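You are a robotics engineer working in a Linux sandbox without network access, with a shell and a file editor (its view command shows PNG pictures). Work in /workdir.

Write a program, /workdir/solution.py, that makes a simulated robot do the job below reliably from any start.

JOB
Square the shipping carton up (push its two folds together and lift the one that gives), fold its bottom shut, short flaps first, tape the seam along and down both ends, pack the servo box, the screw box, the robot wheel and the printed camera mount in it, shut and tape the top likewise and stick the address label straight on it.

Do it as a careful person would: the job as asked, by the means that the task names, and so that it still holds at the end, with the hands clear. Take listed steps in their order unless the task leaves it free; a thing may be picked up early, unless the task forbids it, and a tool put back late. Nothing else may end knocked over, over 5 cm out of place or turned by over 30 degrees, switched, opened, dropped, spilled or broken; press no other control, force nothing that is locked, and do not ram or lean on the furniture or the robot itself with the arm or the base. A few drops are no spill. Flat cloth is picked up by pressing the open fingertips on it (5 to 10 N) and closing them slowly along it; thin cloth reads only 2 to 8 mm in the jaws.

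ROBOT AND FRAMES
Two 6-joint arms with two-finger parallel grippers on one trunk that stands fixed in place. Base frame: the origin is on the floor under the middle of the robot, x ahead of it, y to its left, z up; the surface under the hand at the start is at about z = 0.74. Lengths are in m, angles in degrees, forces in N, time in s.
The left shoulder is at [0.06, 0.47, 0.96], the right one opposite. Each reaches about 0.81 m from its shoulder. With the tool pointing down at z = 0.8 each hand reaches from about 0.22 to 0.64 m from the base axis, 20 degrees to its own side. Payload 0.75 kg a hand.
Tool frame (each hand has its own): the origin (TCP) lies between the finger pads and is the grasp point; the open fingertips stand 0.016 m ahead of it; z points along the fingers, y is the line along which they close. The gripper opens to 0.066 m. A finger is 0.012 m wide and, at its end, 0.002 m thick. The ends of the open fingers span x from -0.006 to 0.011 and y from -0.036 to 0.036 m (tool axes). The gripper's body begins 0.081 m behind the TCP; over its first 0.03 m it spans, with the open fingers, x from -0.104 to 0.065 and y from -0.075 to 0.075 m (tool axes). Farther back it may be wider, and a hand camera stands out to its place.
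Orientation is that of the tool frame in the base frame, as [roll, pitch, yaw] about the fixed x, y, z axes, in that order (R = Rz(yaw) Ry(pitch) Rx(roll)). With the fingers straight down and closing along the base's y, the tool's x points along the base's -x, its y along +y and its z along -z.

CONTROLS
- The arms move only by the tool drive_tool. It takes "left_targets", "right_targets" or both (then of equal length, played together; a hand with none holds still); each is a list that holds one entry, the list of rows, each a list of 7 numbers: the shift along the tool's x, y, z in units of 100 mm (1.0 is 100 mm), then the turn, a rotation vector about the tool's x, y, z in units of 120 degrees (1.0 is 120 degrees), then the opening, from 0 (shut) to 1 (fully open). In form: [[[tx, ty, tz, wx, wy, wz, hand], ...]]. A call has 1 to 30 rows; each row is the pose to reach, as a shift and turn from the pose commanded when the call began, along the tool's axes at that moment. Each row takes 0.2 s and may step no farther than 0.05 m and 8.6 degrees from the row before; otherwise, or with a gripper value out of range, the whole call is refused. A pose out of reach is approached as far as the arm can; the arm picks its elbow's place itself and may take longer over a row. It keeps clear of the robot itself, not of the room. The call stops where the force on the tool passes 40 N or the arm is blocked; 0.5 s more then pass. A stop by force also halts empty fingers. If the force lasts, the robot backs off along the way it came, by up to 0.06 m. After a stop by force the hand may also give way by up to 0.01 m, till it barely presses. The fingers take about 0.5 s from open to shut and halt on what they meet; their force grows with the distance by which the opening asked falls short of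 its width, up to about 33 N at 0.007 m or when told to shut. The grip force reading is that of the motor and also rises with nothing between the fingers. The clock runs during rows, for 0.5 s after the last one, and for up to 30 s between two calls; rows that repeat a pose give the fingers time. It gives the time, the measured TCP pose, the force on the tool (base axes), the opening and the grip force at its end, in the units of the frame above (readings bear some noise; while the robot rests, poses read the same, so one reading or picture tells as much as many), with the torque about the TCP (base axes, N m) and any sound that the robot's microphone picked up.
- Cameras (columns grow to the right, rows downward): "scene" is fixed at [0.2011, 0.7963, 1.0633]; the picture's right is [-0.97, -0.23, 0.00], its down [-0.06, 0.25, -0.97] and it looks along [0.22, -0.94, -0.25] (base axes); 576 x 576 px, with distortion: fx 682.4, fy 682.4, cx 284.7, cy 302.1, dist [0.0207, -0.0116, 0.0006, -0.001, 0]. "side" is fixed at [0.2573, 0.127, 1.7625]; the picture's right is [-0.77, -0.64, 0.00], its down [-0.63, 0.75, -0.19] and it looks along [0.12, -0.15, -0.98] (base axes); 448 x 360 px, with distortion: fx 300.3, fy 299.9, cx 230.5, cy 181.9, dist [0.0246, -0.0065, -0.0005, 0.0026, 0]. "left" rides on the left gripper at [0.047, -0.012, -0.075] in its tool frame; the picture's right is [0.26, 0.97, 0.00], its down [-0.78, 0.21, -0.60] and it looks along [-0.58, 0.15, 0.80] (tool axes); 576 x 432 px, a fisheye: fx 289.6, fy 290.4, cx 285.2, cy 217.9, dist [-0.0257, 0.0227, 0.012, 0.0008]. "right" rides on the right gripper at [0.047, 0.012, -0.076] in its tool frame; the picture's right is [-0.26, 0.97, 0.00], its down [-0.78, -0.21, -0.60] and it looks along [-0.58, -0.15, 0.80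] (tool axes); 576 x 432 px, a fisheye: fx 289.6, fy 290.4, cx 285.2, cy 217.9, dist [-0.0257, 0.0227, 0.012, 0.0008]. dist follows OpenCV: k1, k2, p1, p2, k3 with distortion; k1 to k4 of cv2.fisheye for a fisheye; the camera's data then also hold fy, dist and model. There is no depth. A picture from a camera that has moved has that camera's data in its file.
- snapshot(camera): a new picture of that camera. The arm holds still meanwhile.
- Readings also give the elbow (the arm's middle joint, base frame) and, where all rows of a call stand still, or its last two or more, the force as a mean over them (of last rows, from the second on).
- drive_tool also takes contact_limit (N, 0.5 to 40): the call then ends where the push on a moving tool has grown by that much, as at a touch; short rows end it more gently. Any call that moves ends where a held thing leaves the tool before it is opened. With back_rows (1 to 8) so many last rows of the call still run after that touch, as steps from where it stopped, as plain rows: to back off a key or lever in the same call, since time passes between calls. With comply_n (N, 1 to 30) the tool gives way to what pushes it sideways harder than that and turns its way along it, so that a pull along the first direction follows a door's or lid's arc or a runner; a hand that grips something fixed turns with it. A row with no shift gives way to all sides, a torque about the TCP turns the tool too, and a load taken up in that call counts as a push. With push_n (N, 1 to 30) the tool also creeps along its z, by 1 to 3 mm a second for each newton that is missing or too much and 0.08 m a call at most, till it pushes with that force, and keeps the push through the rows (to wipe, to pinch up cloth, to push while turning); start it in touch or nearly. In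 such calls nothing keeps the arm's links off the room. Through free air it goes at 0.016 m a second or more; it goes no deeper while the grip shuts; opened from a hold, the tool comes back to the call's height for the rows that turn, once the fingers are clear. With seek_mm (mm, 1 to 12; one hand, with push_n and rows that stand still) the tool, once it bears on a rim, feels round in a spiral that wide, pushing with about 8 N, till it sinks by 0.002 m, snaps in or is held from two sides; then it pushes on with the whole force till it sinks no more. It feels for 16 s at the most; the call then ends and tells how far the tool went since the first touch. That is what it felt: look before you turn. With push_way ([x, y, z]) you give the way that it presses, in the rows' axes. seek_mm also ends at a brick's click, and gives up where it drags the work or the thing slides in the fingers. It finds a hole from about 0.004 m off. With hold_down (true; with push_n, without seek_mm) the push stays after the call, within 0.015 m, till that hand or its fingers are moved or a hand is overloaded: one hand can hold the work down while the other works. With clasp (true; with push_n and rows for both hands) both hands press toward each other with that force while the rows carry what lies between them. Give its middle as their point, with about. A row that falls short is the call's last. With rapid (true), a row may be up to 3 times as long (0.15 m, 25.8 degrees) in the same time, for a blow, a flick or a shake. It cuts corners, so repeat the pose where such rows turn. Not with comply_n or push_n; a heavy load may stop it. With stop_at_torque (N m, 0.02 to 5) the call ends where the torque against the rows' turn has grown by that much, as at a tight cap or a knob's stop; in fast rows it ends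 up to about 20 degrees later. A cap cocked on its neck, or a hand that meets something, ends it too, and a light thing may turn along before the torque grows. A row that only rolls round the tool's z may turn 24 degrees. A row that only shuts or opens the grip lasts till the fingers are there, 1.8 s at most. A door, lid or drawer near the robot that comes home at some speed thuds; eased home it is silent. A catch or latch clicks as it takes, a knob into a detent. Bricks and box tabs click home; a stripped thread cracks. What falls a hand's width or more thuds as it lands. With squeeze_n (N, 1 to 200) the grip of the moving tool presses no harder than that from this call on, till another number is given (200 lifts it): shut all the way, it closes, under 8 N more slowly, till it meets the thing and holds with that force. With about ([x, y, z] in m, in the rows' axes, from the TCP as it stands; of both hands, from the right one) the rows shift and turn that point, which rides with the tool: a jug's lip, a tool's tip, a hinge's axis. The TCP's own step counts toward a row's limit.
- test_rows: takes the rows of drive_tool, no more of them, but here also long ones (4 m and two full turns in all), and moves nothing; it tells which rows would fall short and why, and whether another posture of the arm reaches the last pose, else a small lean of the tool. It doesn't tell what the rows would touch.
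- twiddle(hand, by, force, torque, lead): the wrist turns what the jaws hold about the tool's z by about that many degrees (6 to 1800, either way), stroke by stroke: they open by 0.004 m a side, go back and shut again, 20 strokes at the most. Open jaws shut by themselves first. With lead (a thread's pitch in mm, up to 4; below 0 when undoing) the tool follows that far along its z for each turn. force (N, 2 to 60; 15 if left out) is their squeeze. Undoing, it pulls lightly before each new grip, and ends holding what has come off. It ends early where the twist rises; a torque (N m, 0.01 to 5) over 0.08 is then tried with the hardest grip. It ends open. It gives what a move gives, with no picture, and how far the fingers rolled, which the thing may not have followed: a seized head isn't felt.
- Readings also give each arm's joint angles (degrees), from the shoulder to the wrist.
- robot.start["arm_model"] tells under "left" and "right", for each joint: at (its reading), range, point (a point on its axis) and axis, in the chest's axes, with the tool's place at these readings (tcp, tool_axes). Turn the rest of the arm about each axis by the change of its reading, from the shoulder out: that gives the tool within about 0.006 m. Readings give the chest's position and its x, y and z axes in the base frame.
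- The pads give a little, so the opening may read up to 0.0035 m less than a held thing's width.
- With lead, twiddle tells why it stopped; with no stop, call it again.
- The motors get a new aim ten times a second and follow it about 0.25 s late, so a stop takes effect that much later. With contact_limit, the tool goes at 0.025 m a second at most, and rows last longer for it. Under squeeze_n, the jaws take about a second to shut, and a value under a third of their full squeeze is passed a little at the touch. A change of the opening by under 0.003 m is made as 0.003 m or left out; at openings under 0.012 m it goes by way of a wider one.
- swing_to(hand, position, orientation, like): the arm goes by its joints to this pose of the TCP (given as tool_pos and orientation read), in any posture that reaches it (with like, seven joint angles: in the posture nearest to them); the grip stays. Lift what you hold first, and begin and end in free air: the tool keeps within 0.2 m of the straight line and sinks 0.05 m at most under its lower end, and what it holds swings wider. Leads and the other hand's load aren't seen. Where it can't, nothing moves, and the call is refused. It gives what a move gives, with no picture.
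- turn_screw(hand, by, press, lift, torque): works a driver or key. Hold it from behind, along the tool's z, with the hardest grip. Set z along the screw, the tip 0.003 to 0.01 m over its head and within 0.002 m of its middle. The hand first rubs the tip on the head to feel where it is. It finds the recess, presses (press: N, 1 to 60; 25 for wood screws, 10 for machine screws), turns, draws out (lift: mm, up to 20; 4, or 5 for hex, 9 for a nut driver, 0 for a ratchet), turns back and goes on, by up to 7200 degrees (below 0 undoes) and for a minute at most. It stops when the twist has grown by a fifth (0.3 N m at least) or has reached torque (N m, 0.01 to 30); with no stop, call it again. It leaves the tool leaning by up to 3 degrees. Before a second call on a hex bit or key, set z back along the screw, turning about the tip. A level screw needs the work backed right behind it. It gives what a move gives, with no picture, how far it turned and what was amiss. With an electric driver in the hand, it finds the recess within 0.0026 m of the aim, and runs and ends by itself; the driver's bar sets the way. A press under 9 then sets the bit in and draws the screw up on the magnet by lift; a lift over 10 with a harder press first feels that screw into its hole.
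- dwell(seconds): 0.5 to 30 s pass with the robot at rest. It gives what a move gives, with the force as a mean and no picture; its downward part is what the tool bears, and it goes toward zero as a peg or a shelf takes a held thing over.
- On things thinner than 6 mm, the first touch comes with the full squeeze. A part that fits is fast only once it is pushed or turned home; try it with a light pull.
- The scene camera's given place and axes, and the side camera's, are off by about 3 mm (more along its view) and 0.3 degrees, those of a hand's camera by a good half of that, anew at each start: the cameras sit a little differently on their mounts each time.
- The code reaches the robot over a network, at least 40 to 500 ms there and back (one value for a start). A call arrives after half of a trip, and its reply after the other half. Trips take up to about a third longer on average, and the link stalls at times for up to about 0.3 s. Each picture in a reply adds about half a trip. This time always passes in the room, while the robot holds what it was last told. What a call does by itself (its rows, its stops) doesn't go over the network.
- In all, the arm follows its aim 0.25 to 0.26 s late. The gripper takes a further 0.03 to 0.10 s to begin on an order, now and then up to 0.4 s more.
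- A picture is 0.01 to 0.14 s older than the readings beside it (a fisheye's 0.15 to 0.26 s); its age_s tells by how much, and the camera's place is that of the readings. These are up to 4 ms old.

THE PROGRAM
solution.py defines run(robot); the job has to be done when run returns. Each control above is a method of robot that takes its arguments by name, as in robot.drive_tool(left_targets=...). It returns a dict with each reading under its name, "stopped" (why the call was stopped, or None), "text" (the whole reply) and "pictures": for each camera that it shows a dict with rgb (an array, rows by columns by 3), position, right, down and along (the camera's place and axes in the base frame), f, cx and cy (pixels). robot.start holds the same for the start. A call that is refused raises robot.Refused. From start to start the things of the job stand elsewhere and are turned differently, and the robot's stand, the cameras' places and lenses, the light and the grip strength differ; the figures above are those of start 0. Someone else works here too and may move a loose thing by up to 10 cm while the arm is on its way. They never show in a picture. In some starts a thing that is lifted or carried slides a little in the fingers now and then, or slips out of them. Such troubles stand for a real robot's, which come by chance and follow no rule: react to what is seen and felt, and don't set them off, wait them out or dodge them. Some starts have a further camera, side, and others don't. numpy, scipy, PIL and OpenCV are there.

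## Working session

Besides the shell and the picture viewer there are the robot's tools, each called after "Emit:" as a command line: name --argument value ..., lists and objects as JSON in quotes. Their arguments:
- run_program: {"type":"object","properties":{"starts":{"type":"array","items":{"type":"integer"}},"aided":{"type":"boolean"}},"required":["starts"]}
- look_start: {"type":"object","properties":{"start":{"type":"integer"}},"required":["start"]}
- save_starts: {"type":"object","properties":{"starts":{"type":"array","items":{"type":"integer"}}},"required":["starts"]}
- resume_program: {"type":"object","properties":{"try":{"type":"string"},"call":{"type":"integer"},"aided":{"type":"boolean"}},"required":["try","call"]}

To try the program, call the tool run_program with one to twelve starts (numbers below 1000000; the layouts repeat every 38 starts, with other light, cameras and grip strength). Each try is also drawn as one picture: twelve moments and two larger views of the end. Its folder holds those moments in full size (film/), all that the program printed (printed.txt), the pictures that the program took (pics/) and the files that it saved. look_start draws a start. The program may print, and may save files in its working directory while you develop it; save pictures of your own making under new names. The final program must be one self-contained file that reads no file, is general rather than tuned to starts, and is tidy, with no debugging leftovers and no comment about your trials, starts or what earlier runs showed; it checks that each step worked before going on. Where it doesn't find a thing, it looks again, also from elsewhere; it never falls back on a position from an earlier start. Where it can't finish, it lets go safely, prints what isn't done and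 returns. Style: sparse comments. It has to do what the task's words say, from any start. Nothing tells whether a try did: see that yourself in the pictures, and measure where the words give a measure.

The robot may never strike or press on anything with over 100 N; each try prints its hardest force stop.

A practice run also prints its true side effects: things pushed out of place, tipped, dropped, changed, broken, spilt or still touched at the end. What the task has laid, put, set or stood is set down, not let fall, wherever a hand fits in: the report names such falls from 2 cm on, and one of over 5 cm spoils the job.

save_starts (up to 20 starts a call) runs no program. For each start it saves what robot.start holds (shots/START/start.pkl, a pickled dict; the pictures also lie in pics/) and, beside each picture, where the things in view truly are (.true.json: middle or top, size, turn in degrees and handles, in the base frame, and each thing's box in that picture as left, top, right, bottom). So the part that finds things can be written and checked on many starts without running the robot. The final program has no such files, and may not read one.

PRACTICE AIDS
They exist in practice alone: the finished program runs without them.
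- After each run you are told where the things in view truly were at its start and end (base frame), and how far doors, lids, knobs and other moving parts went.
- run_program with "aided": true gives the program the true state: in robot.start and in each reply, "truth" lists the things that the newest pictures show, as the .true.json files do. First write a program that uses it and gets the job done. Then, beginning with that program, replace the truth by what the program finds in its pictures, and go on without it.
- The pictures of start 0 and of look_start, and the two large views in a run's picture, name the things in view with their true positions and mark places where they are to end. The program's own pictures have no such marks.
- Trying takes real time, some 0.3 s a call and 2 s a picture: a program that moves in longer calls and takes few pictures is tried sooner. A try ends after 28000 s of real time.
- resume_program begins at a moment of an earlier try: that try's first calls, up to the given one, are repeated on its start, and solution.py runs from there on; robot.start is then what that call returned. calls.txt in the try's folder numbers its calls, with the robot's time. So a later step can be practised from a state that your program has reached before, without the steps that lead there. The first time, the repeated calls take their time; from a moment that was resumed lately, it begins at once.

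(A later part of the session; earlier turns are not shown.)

```bash
cd /workdir && cat src/job1.py src/job2.py
```

```text
# ------------------------------------------------------------------ the job

SURVEY = (((0.34, 0.10, 1.03, -25, 95), (0.32, -0.47, 1.05, 0, 95)), ((0.33, 0.24, 1.05, -10, 102), (0.36, -0.22, 1.06, 0, 104)),
          ((0.42, 0.14, 1.0, -90, 62), (0.42, -0.33, 1.0, 90, 66)), ((0.30, 0.12, 1.02, -10, 66), (0.30, -0.25, 1.02, 5, 68)))
FARTHER = (((0.33, 0.02, 1.02, -50, 80), (0.33, -0.58, 1.03, -20, 85)), ((0.42, 0.3, 1.03, -20, 85), (0.38, -0.1, 1.02, 40, 80)))
OVER_GUN = ((0.36, -0.22, 1.06, 0, 104), (0.42, -0.32, 1.02, -90, 62), (0.32, -0.44, 1.05, 0, 92), (0.36, -0.6, 1.04, -15, 88),
            (0.4, -0.66, 1.0, 70, 62))
HIGH = 1.05


def posed(x, y, z, azimuth, dip):
    return vec(x, y, z), pointing(azimuth, dip)


class Bench:
    """Knows where the things lie, and moves the items and the flat carton about."""

    def __init__(self, robot):
        self.bot = Robot(robot)
        self.left, self.right = self.arms = self.bot.arms
        self.items, self.gun, self.label = {}, None, None
        self.tube = self.box = self.depth = None
        self.taped = self.astray = False

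    @property
    def flat(self):
        return self.tube[:3]

    @property
    def height(self):
        """The height at which the hands pass over the carton."""
        lying = 0.97 if self.tube is not None and self.tube[3] > 10 else 0.9
        return lying if self.box is None else max(lying, TABLE + self.depth + 0.18)

    def views(self, stations, arms=None):
        shots = []
        for station in stations:
            paths = {arm: [posed(x, y, max(z, self.height + 0.01), *way)] for arm, (x, y, z, *way) in zip(arms or self.arms, station)}
            self.bot.travel(paths, 0, OPEN)
            shots += [self.bot.look(arm) for arm in paths]
        return shots

    def survey(self):
        for arm in self.arms:
            self.bot.swing(arm, arm.q)
        every = []
        for stations in (SURVEY, FARTHER, SURVEY):
            every += self.views(stations)
            shots = {arm: [shot for shot in every if shot.arm is arm] for arm in self.arms}
            for arm in self.arms:
                arm.white = np.median([shot.white for shot in shots[arm]], 0)
                dark = np.max([shot.light for shot in shots[arm]], 0) < -0.6
                arm.fingers = cv2.dilate(dark.astype(np.float32), np.ones((5, 5)))
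                for shot in shots[arm]:
                    shot.balance(arm.white)
                    shot.fingers = arm.fingers
            faults = calibrate(self.arms, shots)
            if faults is None:
                continue
            for arm, found in zip(self.arms, faults):
                arm.recalibrate(found)
            carton, label, gun = find_flat(every), find_label(every), find_gun(every)
            items = {name: find_item(every, name) for name in ITEMS}
            if not any(place is None for place in (carton, label, gun, *items.values())):
                self.tube, self.label, self.gun, self.items = np.r_[carton, 0], label, gun, items
                self.front, self.end = find_rims(every)
                return self.choose_site()
        raise Failed('the carton, the items, the label and the tape gun were not all found')

    def fixtures(self):
        return [solid(0, 0, 0, (0.36, 1.4, 0.1)), solid(*self.label, (0.122, 0.122, 0.078), 0.026), solid(*self.label, (*LABEL, 0.028), above=0.05),
                solid(*self.gun, (0.13, 0.03, 0.048), -0.09, -0.018), solid(*self.gun, (0.07, 0.104, 0.058), 0.036, 0.01),
                solid(*self.gun, (0.104, 0.07, 0.058), 0.036, 0.01), solid(*self.gun, (0.07, 0.06, 0.058), 0.12, -0.033)]

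    def loose(self, but=None):
        return [solid(*place, ITEMS[name][1]) for name, place in self.items.items() if name != but]

    def watch(self, target, arms=None, wide=1.0):
        """Pictures of a spot from both sides."""
        paths = {}
        for arm in arms or self.arms:
            azimuth = bearing(target - shoulder(arm.side))
            options = [(target - wide * far * slant(heading(azimuth + k), dip), pointing(azimuth + k, dip + 10))
                       for dip in (62, 52, 42, 72, 32) for k in (0, -20, 20) for far in (0.24, 0.3)]
            paths[arm] = [next((pose for pose in options if arm.ease([pose]) > 12 and pose[0][2] > target[2] + 0.15),
                               max(options, key=lambda pose: arm.ease([pose])))]
        self.bot.travel(paths, self.height, OPEN)
        return [self.bot.look(arm) for arm in paths]

    def rest(self, *arms):
        poses = {arm: posed(0.3, 0.36 * arm.side, HIGH, -25 * arm.side, 85) for arm in arms}
        paths = {arm: [pose] for arm, pose in poses.items() if norm(arm.goal[0] - pose[0]) > 0.02}
        if paths:
            self.bot.travel(paths, HIGH, OPEN)

    def other(self, arm):
        return self.right if arm is self.left else self.left

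    def choose_site(self):
        """Where the carton is to stand: in reach of both hands, with room to be turned."""
        def cost(p):
            return abs(p[1] + 0.14) + abs(p[0] - 0.35) + 5 * max(0, 0.15 - clearance(p[None], self.fixtures()))
        spots = grid((self.front + 0.1, 0.45), (-0.25, -0.09), 0.005).reshape(-1, 3)
        self.site = np.r_[min(spots, key=cost)[:2], -82]
        self.dock = vec(self.front + 0.05, self.site[1] + 0.18)

    def opening(self, place, slack=1.0):
        """How the left hand leans if the carton can be opened and stood up from this place, else None."""
        solids = self.fixtures()
        spread = flat_print(place)
        if spread[:, 0].max() > max(0.59, flat_print(self.flat)[:, 0].max()) or place[0] < self.front + 0.075 * slack:
            return None
        fars = [far_fold(place, square) for square in (0, 45, 90)]
        back = 0.015 * heading(place[2])
        if min(clearance(spread, solids), clearance(spread + 0.06 * Z, solids) - 0.004) < 0.01 * slack - 0.004:
            return None
        if clearance(hand_points(fars + [moved(fars[0], back)], 0), solids) < 0.012 * slack:
            return None
        if self.right.ease(fars) < 16 * slack:
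            return None
        if any(clearance(footprint(*(place + (self.site - place) * t), 0.22, 0.252 - 0.07 * t), solids) < 0.012 * slack for t in (0.3, 0.6)):
            return None
        for skew in sorted((0, -12, -24), key=lambda skew: -min(self.left.ease([near_fold(place, skew)]), 19)):
            low = near_fold(place, skew)
            if self.left.ease([low]) > 14 * slack and clearance(hand_points([low, moved(low, -back)], 0), solids) > 0.015 * slack:
                for dip in (55, 45, 35):
                    if self.left.ease([near_fold(place, skew, dip, raised) for raised in (0, 25, 52)]) > 10 * slack:
                        return (skew, dip) if self.left.ease(standing_up(self.left, place, self.site, ON_FLAPS)) > 7 * slack else None
        return None

    def choose_flat(self):
        """The place nearest to where the flat carton lies from which it can be opened."""
        if self.opening(self.flat, 0.8):
            return self.flat
        places = [vec(x, y, yaw) for x in np.arange(0.3, 0.47, 0.015) for y in np.arange(-0.24, 0.03, 0.015) for yaw in range(-115, -59, 5)]
        places.sort(key=lambda place: norm((place - self.flat) * (1, 1, 0.003)))
        for slack in (1.3, 1.0, 0.6):
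            for place in places:
                if self.opening(place, slack):
                    return place
        raise Failed('there is no room to open the carton')

    def body(self):
        if self.box is None:
            return solid(*self.flat, (0.366, 0.252, 0.01), WIDE / 2)
        near, far = 0.082 - FLAP * np.sin(np.radians(np.minimum(self.box[4::2], 0)))
        return solid(*self.box[:3], (0.222, near + far, 0.18), 0, (far - near) / 2)

    def obstacles(self, but=None):
        return self.fixtures() + self.loose(but) + [self.body()]

    def grade(self, arm, poses, opening, solids):
        """One where the arm is at ease in these poses and the hand well clear, below zero where they are impossible."""
        ease = arm.ease(poses) / 12
        return min(ease, clearance(hand_points(poses, opening), solids) / 0.012 - 0.2, 1) if ease > 0 else -1

    def plan_shift(self, arm, name, targets):
        """The grade, grip and target with which an item is moved best."""
        best, around_it = (-1, None, None), self.obstacles(name)
        for grasp in grasps(name):
            pose, lean = holding(self.items[name], grasp), abs(grasp[1] - 90) / 200
            first = self.grade(arm, [hover(pose), pose], OPEN, around_it)
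            for k, target in enumerate(targets):
                if first - lean - k / 500 <= max(best[0], 0):
                    break
                pose = holding(target, grasp)
                second = self.grade(arm, [hover(pose), pose], grasp[2] + 0.012, around_it)
                best = max(best, (min(first, second) - lean - k / 500, grasp, target), key=lambda plan: plan[0])
        return best

    def search(self, name):
        for wide in (1.0, 1.3):
            place = find_item(self.watch(vec(*self.items[name][:2], TABLE), wide=wide), name, around(self.items[name], 0.2 * wide))
            if place is not None:
                break
        else:
            place = find_item(self.views(SURVEY + FARTHER), name, WHOLE_TOP)
        if place is None:
            raise Failed('the %s is not to be found' % name)
        self.items[name] = place
        self.rest(*self.arms)

    def descend(self, arm, pose):
        """Lowers the open hand over a thing; False, with the hand raised again, if a finger lands on it."""
        for by in (0.008, 0):
            if not self.bot.move({arm: [hover(pose, by)]}, step=0.02) or arm.pose[0][2] > hover(pose, by)[0][2] + 0.011:
                self.bot.move({arm: [hover(pose, 0.06)]}, insist=1)
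                return False
        self.bot.settle(arm, within=0.003, tries=1)
        return True

    def pick(self, arm, name, grasp):
        """Looks again while it comes closer and lifts the item; False if that is not where it was or does not come along."""
        pose = holding(self.items[name], grasp)
        self.rest(self.other(arm))
        self.bot.travel({arm: [hover(pose), pose]}, self.height, OPEN)
        for _ in range(2):
            place = find_item([self.bot.look(arm)], name, around(self.items[name]))
            if place is None:
                self.search(name)
                return False
            change = place - self.items[name]
            change[2] = 0 if name == 'robot wheel' else wrap(change[2], 180)
            self.items[name] = self.items[name] + change
            pose = holding(self.items[name], grasp)
            if norm(change * (1, 1, 0.001)) > 0.02 or arm.ease([hover(pose), pose]) < 1:
                return False
            self.bot.move({arm: [hover(pose, 0.04)]})
            self.bot.settle(arm)
        if not self.descend(arm, pose):
            return False
        self.bot.grip(arm, 0, squeeze_n=10)
        if not 0.015 < arm.gap < 0.062:
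            self.release(arm, pose, OPEN)
            return False
        arm.carry(arm.gap, pose)
        self.bot.move({arm: [moved(pose, 0.04 * Z)]}, step=0.02)
        return True

    def open(self, arm, more=0.016):
        arm.carry()
        self.bot.grip(arm, min(arm.gap + more, OPEN), squeeze_n=200)

    def release(self, arm, pose, more=0.016):
        arm.carry()
        self.bot.move({arm: [pose]}, step=0.02)
        self.open(arm, more)
        self.bot.move({arm: [moved(pose, 0.03 * Z), moved(pose, 0.08 * Z)]}, step=0.03)

    def put_down(self, arm, pose, height):
        self.bot.travel({arm: [moved(pose, 0.02 * Z), pose]}, height)
        self.bot.settle(arm)
        self.release(arm, pose)

    def shift(self, arm, name, grasp, target):
        """Moves an item to another place on the table; False if it has to be tried again."""
        if not self.pick(arm, name, grasp):
            return False
        pose = holding(target, grasp)
        way = np.linspace(arm.goal[0], pose[0], 12) * (1, 1, 0) + (TABLE + 0.04) * Z
        clear = clearance(way, self.fixtures()[1:] + [self.body()] * (self.box is not None)) > 0.1
        self.put_down(arm, pose, 0.82 if clear else self.height)
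        self.items[name] = target
        return True

    def nudge(self, name):
        """Pushes an item that no hand can take to where one can."""
        place, solids, plans = self.items[name], self.obstacles(name), []
        spot = vec(*place[:2], TABLE + 0.009)
        for way in map(heading, range(0, 360, 20)):
            end = spot + 0.06 * way
            there = np.r_[end[:2], place[2]]
            if clearance(np.array([(spot + end) / 2, end]), solids) < 0.03 or end[0] < self.front + 0.04 or end[1] > self.end - 0.04:
                continue
            gain = 0.1 * self.handy(name, there) + 0.05 * self.graspable(self.right, name, there, solids) - norm(end[:2] - self.dock)
            for arm, dip in itertools.product(self.arms, (75, 60, 48, 38)):
                azimuth = bearing(spot - shoulder(arm.side))
                back = 0.05 + max(0, -way @ heading(azimuth)) * 0.035 * cos(dip) / sin(dip)
                path = [edge_on(tip, azimuth, dip, azimuth - 90 * arm.side) for tip in (spot - back * way, spot, end - 0.03 * way)]
                grade = self.grade(arm, [moved(path[0], k * Z) for k in (0.06, 0.03)] + path, 0, solids)
                plans += [(min(grade, 0.7) / 4 + gain, arm, path)] * int(grade > 0.2)
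        if not plans:
            raise Failed('the %s is out of reach' % name)
        _, arm, path = max(plans, key=lambda plan: plan[0])
        self.rest(self.other(arm))
        self.bot.travel({arm: [moved(path[0], 0.04 * Z)] + path}, self.height, 0)
        self.bot.settle(arm)
        self.bot.move({arm: [moved(path[0], 0.015 * Z)]}, step=0.012)
        if arm.short[2] > -0.009:
            self.bot.move({arm: path + [moved(path[-1], 0.06 * Z)]}, step=0.012)
        self.search(name)

    def standing_room(self):
        return solid(*self.site, (0.25, 0.22, 0.18))

    def graspable(self, arm, name, place, solids):
        return any(self.grade(arm, [hover(pose), pose], OPEN, solids) > 0.4
                   for grasp in grasps(name) for pose in [holding(place, grasp)])

    def handy(self, name, place):
        """Whether the left hand can still fetch an item from a place when the carton stands."""
        return self.graspable(self.left, name, place, self.fixtures() + [self.standing_room()])

    def make_room(self, goal, way):
        """Moves the items that lie where the carton or the hands have to go."""
        lean = self.opening(goal, 0.6)
        low = near_fold(goal, *lean)
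        ring = [self.site[:2] + r * heading(k)[:2] for r in (0.08, 0.15) for k in range(0, 360, 12)]
        busy = np.concatenate(
            [flat_print(place) for place in way[1:] + [goal] * (len(way) > 1)]
            + [footprint(*(goal + (self.site - goal) * t), 0.24, 0.26) for t in (0.3, 0.6)]
            + [hand_points([low, moved(low, -0.03 * heading(goal[2]))], 0) - 0.015 * Z, np.c_[ring, np.full(len(ring), TABLE)]])
        spare = np.concatenate([busy, flat_print(self.flat), footprint(*self.dock, 0, 0.1, 0.1)])
        for _ in range(14):
            names = [name for name, place in self.items.items() if clearance(busy, [solid(*place, ITEMS[name][1])]) < 0.015
                     or clearance(vec(*place[:2], TABLE)[None], [self.body()]) < 0.01 or not self.handy(name, place)]
            if not names:
                return
            for arms, avoid in ((self.arms, spare), ([self.right], flat_print(self.flat))):
                plans = [(*self.plan_shift(arm, name, self.parking(arm, name, avoid)), arm, name) for arm in arms for name in names]
                grade, grasp, target, arm, name = max(plans, key=lambda plan: min(plan[0], 0.3) + plan[0] / 100 + plan[3].side / 20 * (plan[0] > 0))
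                if grade > 0:
                    self.shift(arm, name, grasp, target)
                    break
            else:
                self.nudge(names[0])
        raise Failed('the items could not be moved out of the way')

    def parking(self, arm, name, spare):
        """Free places for an item, the roomiest and nearest first, each with several turns."""
        others, spots = self.fixtures() + self.loose(name) + [self.standing_room()], []
        for p in grid((self.front + 0.05, 0.6), (-0.1, self.end - 0.045), 0.02).reshape(-1, 3):
            room = min(clearance(p[None], others) - 0.035, np.linalg.norm(spare - p, axis=1).min() - 0.04)
            far, left = (norm((p - shoulder(side))[:2]) for side in (arm.side, LEFT))
            if room > 0.012 and 0.22 < min(far, left) and max(far - 0.04, left) < 0.6:
                spots.append((0.2 * norm(p[:2] - self.items[name][:2]) + max(0, far - 0.52, left - 0.52) - min(room, 0.04), *p[:2]))
        places = (vec(x, y, yaw) for _, x, y in sorted(spots)[:30] for yaw in range(0, 360, 30))
        free = (place for place in places if clearance(spare, [solid(*place, ITEMS[name][1])]) > 0.022 and self.handy(name, place))
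        return list(itertools.islice(free, 48))

    def see_flat(self, guess):
        centre = vec(guess[0], guess[1], TABLE) + WIDE / 2 * heading(guess[2])
        for wide in (1.1, 1.3):
            shots = self.watch(centre, wide=wide)
            fit = best_fit(shots, lying, (guess, spot_flat(shots)), PLACE)
            if fit.share > 0.6:
                self.tube = np.r_[fit.x, 0]
                return
        raise Failed('the flat carton is not to be seen')

    def plan_drag(self, goal):
        """The flat carton's way and the hands' paths. One hand alone either slides it by its middle or turns it by its end."""
        def room(place):
            return min(clearance(flat_print(place), self.fixtures()), 0.02)

        def press(arm, way, spots):
            paths = (pressing(arm.side, way, spot, dip) for dip in (88, 78, 70, 62) for spot in spots)
            return next((path for path in paths if self.grade(arm, [moved(path[0], 0.06 * Z)] + path[::3], OPEN, self.fixtures()) > 0.7), None)

        shares, change = np.linspace(0, 1, 7), goal - self.flat
        way = max(([self.flat + change * (t, t, t ** lead) for t in shares] for lead in (1, 2, 0.5)), key=lambda way: min(map(room, way[2:])))
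        paths = {self.left: press(self.left, way, ((-0.06, 0), (-0.06, -0.05), (-0.07, -0.08))),
                 self.right: press(self.right, way, ((0.21, 0), (0.19, -0.04), (0.19, 0.04)))}
        if None not in paths.values():
            return way, paths
        plans, middle, end = [], ((0.075, 0), (0.1, 0), (0.13, 0)), ((0.24, 0), (0.22, 0))
        for part, spots in ((change * (1, 1, 0), middle), (change * (1, 0, 0), middle), (change * (0, 0, 1), end)):
            way = list(itertools.takewhile(lambda place: room(place) > min(0.008, room(self.flat) - 0.002), (self.flat + part * t for t in shares)))
            path = len(way) > 1 and press(self.right, way, spots)
            plans += [(way, {self.right: path})] * bool(path)
        if not plans:
            raise Failed('the flat carton is out of reach')
        return min(plans, key=lambda plan: norm((plan[0][-1] - goal) * (1, 1, 0.003)))

    def drag(self, paths):
        """Presses on the flat carton and slides it."""
        if self.left not in paths:
            self.rest(self.left)
        self.bot.travel({arm: [moved(path[0], 0.02 * Z)] + path for arm, path in paths.items()}, self.height, OPEN)
        self.bot.move({arm: [path[0], (None, None, None, -8 * Z)] + [(*pose, None, 4 * unit(pose[0] - before[0]) - 8 * Z)
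                                                                    for before, pose in zip(path, path[1:])]
                       for arm, path in paths.items()}, step=0.012, spin=4, insist=2)
        self.bot.settle(*paths, within=0.005, tries=1)
        self.bot.move({arm: [(*arm.pose, None, FREE), moved(arm.pose, 0.05 * Z)] for arm in paths}, step=0.025, insist=1)

    def lay_out(self):
        """Makes room and brings the flat carton to where both hands can open it."""
        for _ in range(7):
            before, goal = self.flat, self.choose_flat()
            way, paths = ([goal], None) if (goal == before).all() else self.plan_drag(goal)
            self.make_room(goal, way)
            self.see_flat(before)
            if norm((self.flat - before) * (1, 1, 0.003)) < 0.02:
                if paths:
                    self.drag(paths)
                    self.see_flat(way[-1])
                if norm((self.flat - goal) * (1, 1, 0.003)) < 0.02 and self.opening(self.flat, 0.6):
                    return
        raise Failed('the flat carton could not be brought within reach')
```

```bash
cd /workdir && cat src/job3.py src/job4.py src/job6.py
```

```text
class Job(Bench):
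    def see_box(self, *guesses):
        """Place, squareness and flaps of the standing carton."""
        for wide in (1.15, 1.4):
            shots = self.watch(vec(*guesses[0][:2], TABLE + self.depth + 0.04), wide=wide)
            fit = fit_box(shots, self.depth, guesses)
            if fit.share > 0.55:
                self.box = fit.x
                return shots
        raise Failed('the carton is not to be seen')

    def see_carton(self):
        """Looks whether the carton lies or stands, where both may be, and how."""
        if self.tube is None:
            return self.see_box(self.box, self.flaps(90, 90, 90, 90), self.flaps(53, 89, 53, 89), self.flaps(0, 80, 0, 80))
        places = [place[:3] for place in (self.tube, self.box) if place is not None]
        for wide in (1.2, 1.45):
            shots = self.watch(vec(*np.mean(places, 0)[:2], TABLE + 0.06 * len(places)), wide=wide)
            squares = (85, 2, 40) if self.depth is None else (88,)
            fit = tube = best_fit(shots, lambda *x: lying(*x, 90 * self.taped), [np.r_[place, k] for place in places for k in squares], np.r_[PLACE, 15])
            if self.box is not None:
                box = fit_box(shots, self.depth, [np.r_[place, self.box[3:]] for place in places[::-1]])
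                fit = max(tube, box, key=lambda fit: fit.share)
            if fit.share > 0.6:
                self.tube, self.box = (fit.x, None) if fit is tube else (None, fit.x)
                return shots
        raise Failed('the carton is not to be seen')

    def bend(self, place, squeeze, higher):
        """Pushes the two folds together, lifts the right one and bends the walls past square, so that they stay."""
        def push(square, force):
            self.bot.move({left: [(*low, None, 0.5 * force * u)], right: [(*moved(far_fold(place, square), lift), None, -force * u)]},
                          step=0.012, insist=2)

        left, right, u = self.left, self.right, heading(place[2])
        lean = self.opening(place[:3], 0.3) or (0, 45)
        out = unit(flat(vec(*place[:2], 0) - shoulder(LEFT)))
        brace, first = u - 0.6 * out * (out @ u), place[3] * (place[3] > 10)
        low, rising = near_fold(place, *lean), [near_fold(place, *lean, raised) for raised in (5, 10, 18, 26, 34, 42, 50)]
        starts = {left: moved(low, -0.013 * u), right: moved(far_fold(place, first), 0.013 * u)}
        self.bot.travel({left: [moved(starts[left], 0.015 * Z), low] + rising,
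                         right: [moved(starts[right], 0.01 * Z), far_fold(place, 45), far_fold(place, 86)]}, self.height, 0)
        self.bot.settle(left, right)
        self.bot.move({left: [moved(starts[left], -0.005 * Z)], right: [moved(starts[right], -0.0117 * Z * (not first))]}, step=0.007)
        level = np.clip([arm.pose[0][2] - starts[arm][0][2] for arm in self.arms], -0.012, (0.005, -0.003))
        low, lift = moved(low, (level[0] - 0.001) * Z), (level[1] + 0.0077 + higher) * Z * (not first)
        self.bot.move({right: [moved(starts[right], lift - 0.004 * u)]})
        self.bot.settle(right, within=0.0006, tries=3)
        for force in (0, 4, 8):
            push(first, force)
        if not first:
            for square, force in [(0, 12), (3.5, 12)] + [(7.5, force) for force in np.arange(12, squeeze + 1, 3.5)]:
                push(square, force)
        for square in (10, 14, 19, 25, 32, 40, 50, 62, 74, 86):
            if square > first:
                push(square, np.interp(square, (10, 35, 86), (12 if first else squeeze, 10, 8)))
            span = norm(right.pose[0] + TIP * right.pose[1][:, 2] - left.pose[0] - TIP * left.pose[1][:, 2])
            if square == 32 and not first and span > 0.359:
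                for square in (20, 10, 0):
                    push(square, 6)
                break
        else:
            self.bot.move({left: [(*moved(pose, 0.003 * u), None, 8 * brace) for pose in rising]}, step=0.012, insist=2)
            self.bot.wait(6)
            self.bot.move({left: [(*pose, None, 2 * brace) for pose in rising[::-1] + [moved(low, 0.004 * Z)]]}, step=0.015, insist=2)
        self.bot.move({arm: [(None, None, None, FREE), moved(arm.goal, way + 0.02 * Z), moved(arm.goal, way + 0.08 * Z)]
                       for arm, way in ((left, -0.03 * u), (right, 0.05 * u * (square > 40) + 0.005 * u))}, step=0.015, insist=2)

    def square_up(self):
        for squeeze, higher in ((22.5, 0), (22.5, 0.001), (26, 0), (26, -0.001), (26, 0.002)):
            if self.tube[3] < 10:
                self.lay_out()
            if self.tube[3] < 76:
                place, self.tube = self.tube, np.r_[self.flat, 85]
                self.bend(place, squeeze, higher)
                self.see_carton()
        if self.tube[3] < 76:
            raise Failed('the carton does not stay square')

    def stand(self, depth):
        """Takes the lying carton by its upper flap and stands it with that end up."""
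        if self.box is not None:
            return
        arm, u = self.left, heading(self.tube[2])
        path = standing_up(arm, self.tube + np.r_[(WIDE * cos(self.tube[3]) * u)[:2], 0, 0], self.site, depth)
        before = moved(path[0], -0.042 * heading(self.tube[2] + 90))
        self.rest(self.right)
        self.bot.travel({arm: [moved(before, 0.03 * Z), before] + path}, 1.0, 0.045)
        self.bot.move({arm: [before]})
        self.bot.settle(arm)
        self.bot.move({arm: [path[0]]}, step=0.02)
        self.bot.grip(arm, 0, squeeze_n=200)
        self.depth, self.box = depth, np.r_[self.site, 90, 0, 0, 0, 0]
        arm.carry(CARD)
        self.bot.move({arm: [moved(pose, 0.002 * Z) for pose in path[1:]] + path[-1:]}, step=0.02, insist=1)
        self.bot.settle(arm, within=0.005, tries=1)
        self.open(arm, 0.042)
        self.bot.move({arm: [hover(path[-1], 0.06)]}, step=0.03)
        self.see_carton()
        if self.box is None:
            raise Failed('the carton did not come to stand')

    def rim(self):
        """The middle of the carton's upper end, the way along its seam and the way across."""
        x, y, yaw = self.box[:3]
        return vec(x, y, TABLE + self.depth + TALL / 2), heading(yaw), heading(yaw + 90)

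    def flaps(self, *angles):
        return np.r_[self.box[:4], angles]

    def follow(self, paths, step):
        for k in range(len(paths[self.left])):
            self.bot.move({arm: path[k:k + 1] for arm, path in paths.items()}, step=step, insist=1)
            for arm in self.arms:
                arm.correct(0.5)

    def fold_short(self):
        """Both hands push the short flaps in against each other, off the middle by as much as squares the carton."""
        def at(arm, inward, height, dip, gap=0.03, force=0.0):
            way, aside = u * arm.side, np.clip((90 - self.box[3]) * 0.002, -0.024, 0.024) * arm.side
            spot = top - (LONG / 2 - inward + abs(aside * cos(self.box[3]))) * way + height * Z - (0.01 + aside) * w
            return (*by_pad(spot, bearing(way), dip, gap), force * unit(height * way - inward * Z))

        def path(arm, steep):
            flap = min(self.box[6 + arm.side], 0)
            astride = 0.072 * sin(flap) - 0.02
            arc = ((astride, 0.1, 62, 0.044), (astride, 0.072 * cos(flap) - 0.016, 68, 0.044), (-0.006, 0.056, 68, 0.036),
                   (0.004, 0.055, 68, 0.03, 1), (0.013, 0.053, 68, 0.03, 2), (0.022, 0.049, 68, 0.03, 3), (0.032, 0.041, 66, 0.03, 3),
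                   (0.041, 0.027, 58, 0.024, 4), (0.045, 0.01, 50, 0.015, 4), (0.043, -0.01, 45, 0.015, 4), (0.038, -0.024, 45, 0.015, 4))
            return [at(arm, inward, height, min(dip, steep), *more) for inward, height, dip, *more in arc]

        top, u, w = self.rim()
        paths = {arm: max((path(arm, steep) for steep in (68, 62, 56, 50)), key=lambda path: min(arm.ease(path), 8)) for arm in self.arms}
        self.bot.travel(paths, self.height, 0.044)
        self.bot.settle(*self.arms, within=0.003, tries=1)
        paths = {arm: path[1:] for arm, path in paths.items()}
        self.follow(paths, 0.012)
        self.bot.wait(3)
        self.bot.move({arm: [at(arm, 0.03, 0.03, 48, 0.015), at(arm, -0.01, 0.1, 55, 0.015)] for arm in self.arms}, step=0.025, insist=1)

    def crease(self, end, gap):
        """Pinches a short flap against its wall, so that it stays level."""
        def at(opening, height=-0.024):
            tip = top + end * u * (0.108 - min(opening, 0.03) / 2) + height * Z + 0.0016 * (90 - dip) * w
            return (*by_tip(tip, pointing(self.box[2] + 90, dip)), opening)

        arm, (top, u, w) = self.right, self.rim()
        for dip in (90, 82, 74, 66):
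            if arm.ease([at(OPEN, 0.1), at(OPEN)]) > 8:
                break
        self.bot.travel({arm: [at(OPEN, 0.1), at(OPEN)]}, self.height, OPEN)
        self.bot.move({arm: [at(OPEN, 0.035)]})
        self.bot.settle(arm, within=0.003, tries=1)
        self.bot.move({arm: [(*at(OPEN), -3 * Z)]}, step=0.015)
        self.bot.move({arm: [at(opening) for opening in (0.045, 0.045, 0.03, 0.03, 0.02, 0.02, gap, gap)]}, insist=4)
        self.bot.wait(3)
        self.bot.move({arm: [(*at(0.03), FREE), at(OPEN), at(OPEN), at(OPEN, 0.03), at(OPEN, 0.1)]}, step=0.03, insist=4)

    def at_long(self, arm, inward, height, force=0.0):
        """The left hand at the near flap, the right hand at the far one, with the inner finger at a place from the hinge."""
        top, u, w = self.rim()
        way = w * arm.side
        tip = top - (0.113 - inward) * way + (height + 0.004) * Z + np.interp(inward, (0.005, 0.025), (0.02, 0.004)) * u * arm.side
        return (*by_tip(tip, pointing(bearing(u * arm.side), 50 - 5 * arm.side)), OPEN, force * unit(height * way - inward * Z))

    def bend_long(self, starts, arc, leave):
        """Turns both long flaps at once along an arc (angle, radius, torque)."""
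        paths = {arm: [self.at_long(arm, r * sin(a), r * cos(a), torque / r) for a, r, torque in arc] for arm in self.arms}
        starts = dict(zip(self.arms, starts))
        self.bot.travel({arm: [self.at_long(arm, starts[arm], 0.11)] + path for arm, path in paths.items()}, self.height, OPEN)
        self.bot.move({arm: [self.at_long(arm, starts[arm], 0.05)] for arm in self.arms}, step=0.03)
        self.bot.settle(*self.arms, within=0.003, tries=1)
        self.follow(paths, 0.015)
        self.bot.wait(6)
        self.bot.move({arm: [self.at_long(arm, *spot) for spot in leave] for arm in self.arms}, step=0.02, insist=1)

    def fold_long(self):
        arc = ((-25, 0.054, 0), (-10, 0.052, 0.1), (5, 0.052, 0.15), (18, 0.052, 0.22), (30, 0.05, 0.33), (42, 0.048, 0.42), (55, 0.045, 0.44),
               (68, 0.042, 0.38), (82, 0.04, 0.4), (92, 0.04, 0.5))
        self.bend_long([min(-0.02, -0.015 + 0.075 * sin(flap)) for flap in self.box[4::2]],
                       [point for point in arc if point[0] > min(*self.box[4::2], 0) - 5], ((0.04, 0.03), (0.025, 0.06), (0, 0.11)))

    def spread(self):
        """Bends the long flaps outwards, so that a hand fits between them."""
        for more in (0, 8, 16):
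            if max(self.box[4::2]) < -22:
                return
            arc = ((5, 0.055, 0), (-8, 0.055, -0.15), (-22, 0.054, -0.25), (-36, 0.052, -0.35), (-48, 0.05, -0.4), (-56 - more, 0.048, -0.42))
            self.bend_long([0.02 + 0.075 * sin(flap) for flap in self.box[4::2]], arc, ((-0.02, 0.05), (-0.01, 0.11)))
            self.see_box(self.flaps(-32, 0, -32, 0), self.box)
        if max(self.box[4::2]) > -15:
            raise Failed('the long flaps do not stay spread')

    def fold(self):
        """Folds the upper end shut, short flaps first."""
        for gap, enough in ((0.012, 88), (0.012, 88), (0.009, 87), (0.009, 85), (0.009, 80)):
            if min(self.box[5::2]) > enough:
                break
            if min(self.box[5::2]) < 55:
                self.fold_short()
                self.see_box(self.flaps(self.box[4], 66, self.box[6], 66), self.box)
            self.rest(self.left)
            for end, flap in zip((1, -1), self.box[5::2]):
                if 55 < flap <= enough:
                    self.crease(end, gap)
            self.see_box(self.flaps(self.box[4], 89, self.box[6], 89), self.box)
        else:
            raise Failed('the short flaps do not stay down')
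        for _ in range(3):
            self.fold_long()
            self.see_box(self.flaps(53, 89, 53, 89), self.box)
            if min(self.box[4::2]) > 38:
                return
        raise Failed('the long flaps do not stay folded')

    def cage(self, by, shift):
        """Paths on which the open hands, each astride one of two opposite upright edges, turn the carton and shift it."""
        def path(arm, corner, dip, follow):
            poses, home = [], 120 if arm is self.left else -100
            for out, up, t in [(0.014, 0.06, 0), (0.014, 0, 0)] + [(0.001, 0, t) for t in np.linspace(0, 1, 7)] + [(0.014, 0, 1), (0.014, 0.06, 1)]:
                yaw = self.box[2] + by * t
                away = yaw + corner
                tip = top + t * shift + turn(Z, yaw) @ (np.sign(heading(corner)) * (0.1085, 0.0785, 0)) + (out - 0.033) * heading(away)
                lean = away + np.clip((1 - follow) * wrap(home - away), -32, 32)
                poses.append(by_tip(tip + (up - 0.035) * Z, frame(slant(-heading(lean), dip), y=heading(away - 90))))
            return poses

        top, plans = self.rim()[0], []
        for corner in (45, 135, 225, 315):
            if abs(wrap(self.box[2] + by / 2 + corner - 120)) < 65:
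                best = {arm: max(((self.grade(arm, poses, OPEN, self.fixtures()), poses) for dip in dips for follow in (1, 0.6, 0.2)
                                  for poses in [path(arm, corner + 90 - 90 * arm.side, dip, follow)]), key=lambda plan: plan[0])
                        for arm, dips in ((self.left, (55, 63, 47)), (self.right, (68, 76, 60)))}
                plans.append((min(grade for grade, _ in best.values()), {arm: poses for arm, (_, poses) in best.items()}))
        return max(plans, key=lambda plan: plan[0])

    def turn_box(self, yaw, about=False):
        """Turns the standing carton to a direction, or by half a turn more, and brings it back to the site."""
        for _ in range(8):
            by, shift = yaw - 180 * about - self.box[2], flat(self.site - self.box[:3])
            if abs(by) < 6 and norm(shift) < 0.022:
                self.box[2] += 180 * about
                return
            for strokes in (1, 2, 3, 4):
                grade, paths = self.cage(by / strokes, shift)
                if grade > 0.6 and abs(by) < 100 * strokes:
                    break
            self.bot.travel(paths, self.height, OPEN)
            self.bot.settle(*self.arms, within=0.004, tries=1)
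            self.bot.move({arm: path[1:3] for arm, path in paths.items()}, step=0.015, insist=1)
            self.follow({arm: path[3:-2] for arm, path in paths.items()}, 0.014)
            self.bot.move({arm: path[-2:] for arm, path in paths.items()}, step=0.02, insist=1)
            guess = self.box + np.r_[shift[:2], by / strokes, np.zeros(5)]
            self.see_box(guess, (guess + self.box) / 2, self.box)
        raise Failed('the carton could not be turned')

    def tip_over(self):
        """Clasps the end walls by their upper near corners and lays the carton on its far wall, the open end towards the robot."""
        def at(arm, spot, force, out=0.0):
            way = u * arm.side
            return (*by_pad(spot - (0.108 + out) * way, bearing(way), 55, OPEN), force * way)

        if self.tube is not None:
            return
        self.turn_box(-83)
        top, u, w = self.rim()
        corner = top - 0.06 * w - 0.016 * Z
        edge = flat(top) + (self.front + 0.025 + 0.105 * abs(u[0]) - top[0]) / w[0] * w + TABLE * Z
        reach = math.hypot(0.138, corner[2] - TABLE)
        arc = [edge + reach * (sin(a) * w + cos(a) * Z) for a in (6, 16, 26, 36, 44, 50)]
        spots = [corner, corner + 0.02 * Z, edge + (reach + 0.004) * Z] + arc
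        self.bot.travel({arm: [at(arm, corner + 0.04 * Z, 0, 0.02)] + [at(arm, spot, 0) for spot in spots] for arm in self.arms}, self.height, OPEN)
        self.bot.move({arm: [at(arm, corner, 0, 0.015)] for arm in self.arms})
        self.bot.settle(*self.arms)
        self.tube = np.r_[(edge + ON_FLAPS * w)[:2], self.box[2], 90]
        self.bot.move({arm: [at(arm, corner, force) for force in (0, 3, 6)] for arm in self.arms}, step=0.008)
        for spot in spots[1:]:
            self.bot.move({arm: [at(arm, spot, 6)] for arm in self.arms}, step=0.01, insist=1)
        self.bot.move({arm: [at(arm, arc[-1], 0), at(arm, arc[-1], 0, 0.02), at(arm, arc[-1] + 0.06 * Z, 0, 0.025)] for arm in self.arms}, step=0.015)
        self.see_carton()
        if self.tube is None:
            raise Failed('the carton did not tip over')

    def stowing(self, name, height=0.0):
        """The right hand with an item over its place in the carton, leaning so that it keeps off the flaps."""
        (top, u, w), (along, side) = self.rim(), SLOTS[name]
        end = np.sign(along)
        R = turn(w, -6 * end) @ turn(u, 13 * side) @ pointing(bearing(-end * u), 90)
        along = np.interp(height, (0.035, 0.05), (along, end * min(abs(along), 0.03)))
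        return flat(top) + along * u + 0.032 * side * w + (TABLE + 0.038 + height) * Z, R

    def lower(self, name):
        """Brings the held item down into the carton; False if something is in the way."""
        arm = self.right
        for height in (0.09, 0.075, 0.062, 0.05, 0.035, 0.018, 0):
            self.bot.move({arm: [self.stowing(name, height)]}, step=0.02)
            if arm.pose[0][2] > self.stowing(name, height)[0][2] + 0.012:
                return False
            self.bot.settle(arm, within=0.003, tries=int(height in (0.09, 0.035)))
        return True

    def upright_grip(self, name, place):
        """The grade of the right hand's best grip from straight above, across the item's narrow side, and that grip."""
        solids = self.obstacles(name)
        grips = [grasp for grasp in grasps(name) if grasp[1] == 90 and (grasp[0] % 180 == 0 or name in ROUND_ABOUT)]
        return max((self.grade(self.right, [holding(place, grasp), hover(holding(place, grasp))], OPEN, solids), grasp)
                   for grasp in grips)

    def convey(self, name):
        """Brings an item within the right hand's reach."""
        spots = [np.r_[self.dock + (dx, dy), yaw] for dy in (0, -0.015, 0.015) for dx in (0, 0.03, 0.06) for yaw in range(0, 360, 30)]
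        grades = [self.upright_grip(name, spot)[0] for spot in spots]
        spots = [spot for spot, grade in zip(spots, grades) if grade > max(0.6 * max(grades), 0)]
        grade, grasp, target, arm = max(((*self.plan_shift(arm, name, spots), arm) for arm in self.arms), key=lambda plan: plan[0])
        if grade <= 0:
            return self.nudge(name)
        self.shift(arm, name, grasp, target)

    def stow(self, name):
        arm, (grade, grasp) = self.right, self.upright_grip(name, self.items[name])
        if grade <= 0 or not self.pick(arm, name, grasp):
            return
        self.bot.travel({arm: [self.stowing(name, 0.16), self.stowing(name)]}, self.height)
        if self.lower(name):
            self.open(arm, 0.013)
        above = arm.pose[0][2] - self.stowing(name)[0][2]
        self.bot.move({arm: [self.stowing(name, height) for height in (0.035, 0.05, 0.16) if height > above]}, step=0.025, insist=1)
        if arm.width:
            self.put_down(arm, arm.origin, self.height)
        self.see_box(self.box)

    def stowed(self, name):
        """Whether an item shows on the carton's floor, seen from straight above."""
        self.rest(self.left)
        self.bot.travel({self.right: [self.stowing(name, 0.2)]}, self.height, OPEN)
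        place, score = spot_item([self.bot.look(self.right)], name, around(self.box, 0.11))
        top, u, w = self.rim()
        return score > 0.15 and (np.abs((place - top)[:2] @ np.c_[u, w][:2]) < (LONG / 2, WIDE / 2)).all()

    def pack(self):
        for name in list(self.items):
            for _ in range(6):
                self.spread()
                if self.stowed(name):
                    del self.items[name]
                    break
                if self.upright_grip(name, self.items[name])[0] < 0.3:
                    self.convey(name)
                    self.see_box(self.box)
                self.stow(name)
            else:
                raise Failed('the %s could not be packed' % name)
```

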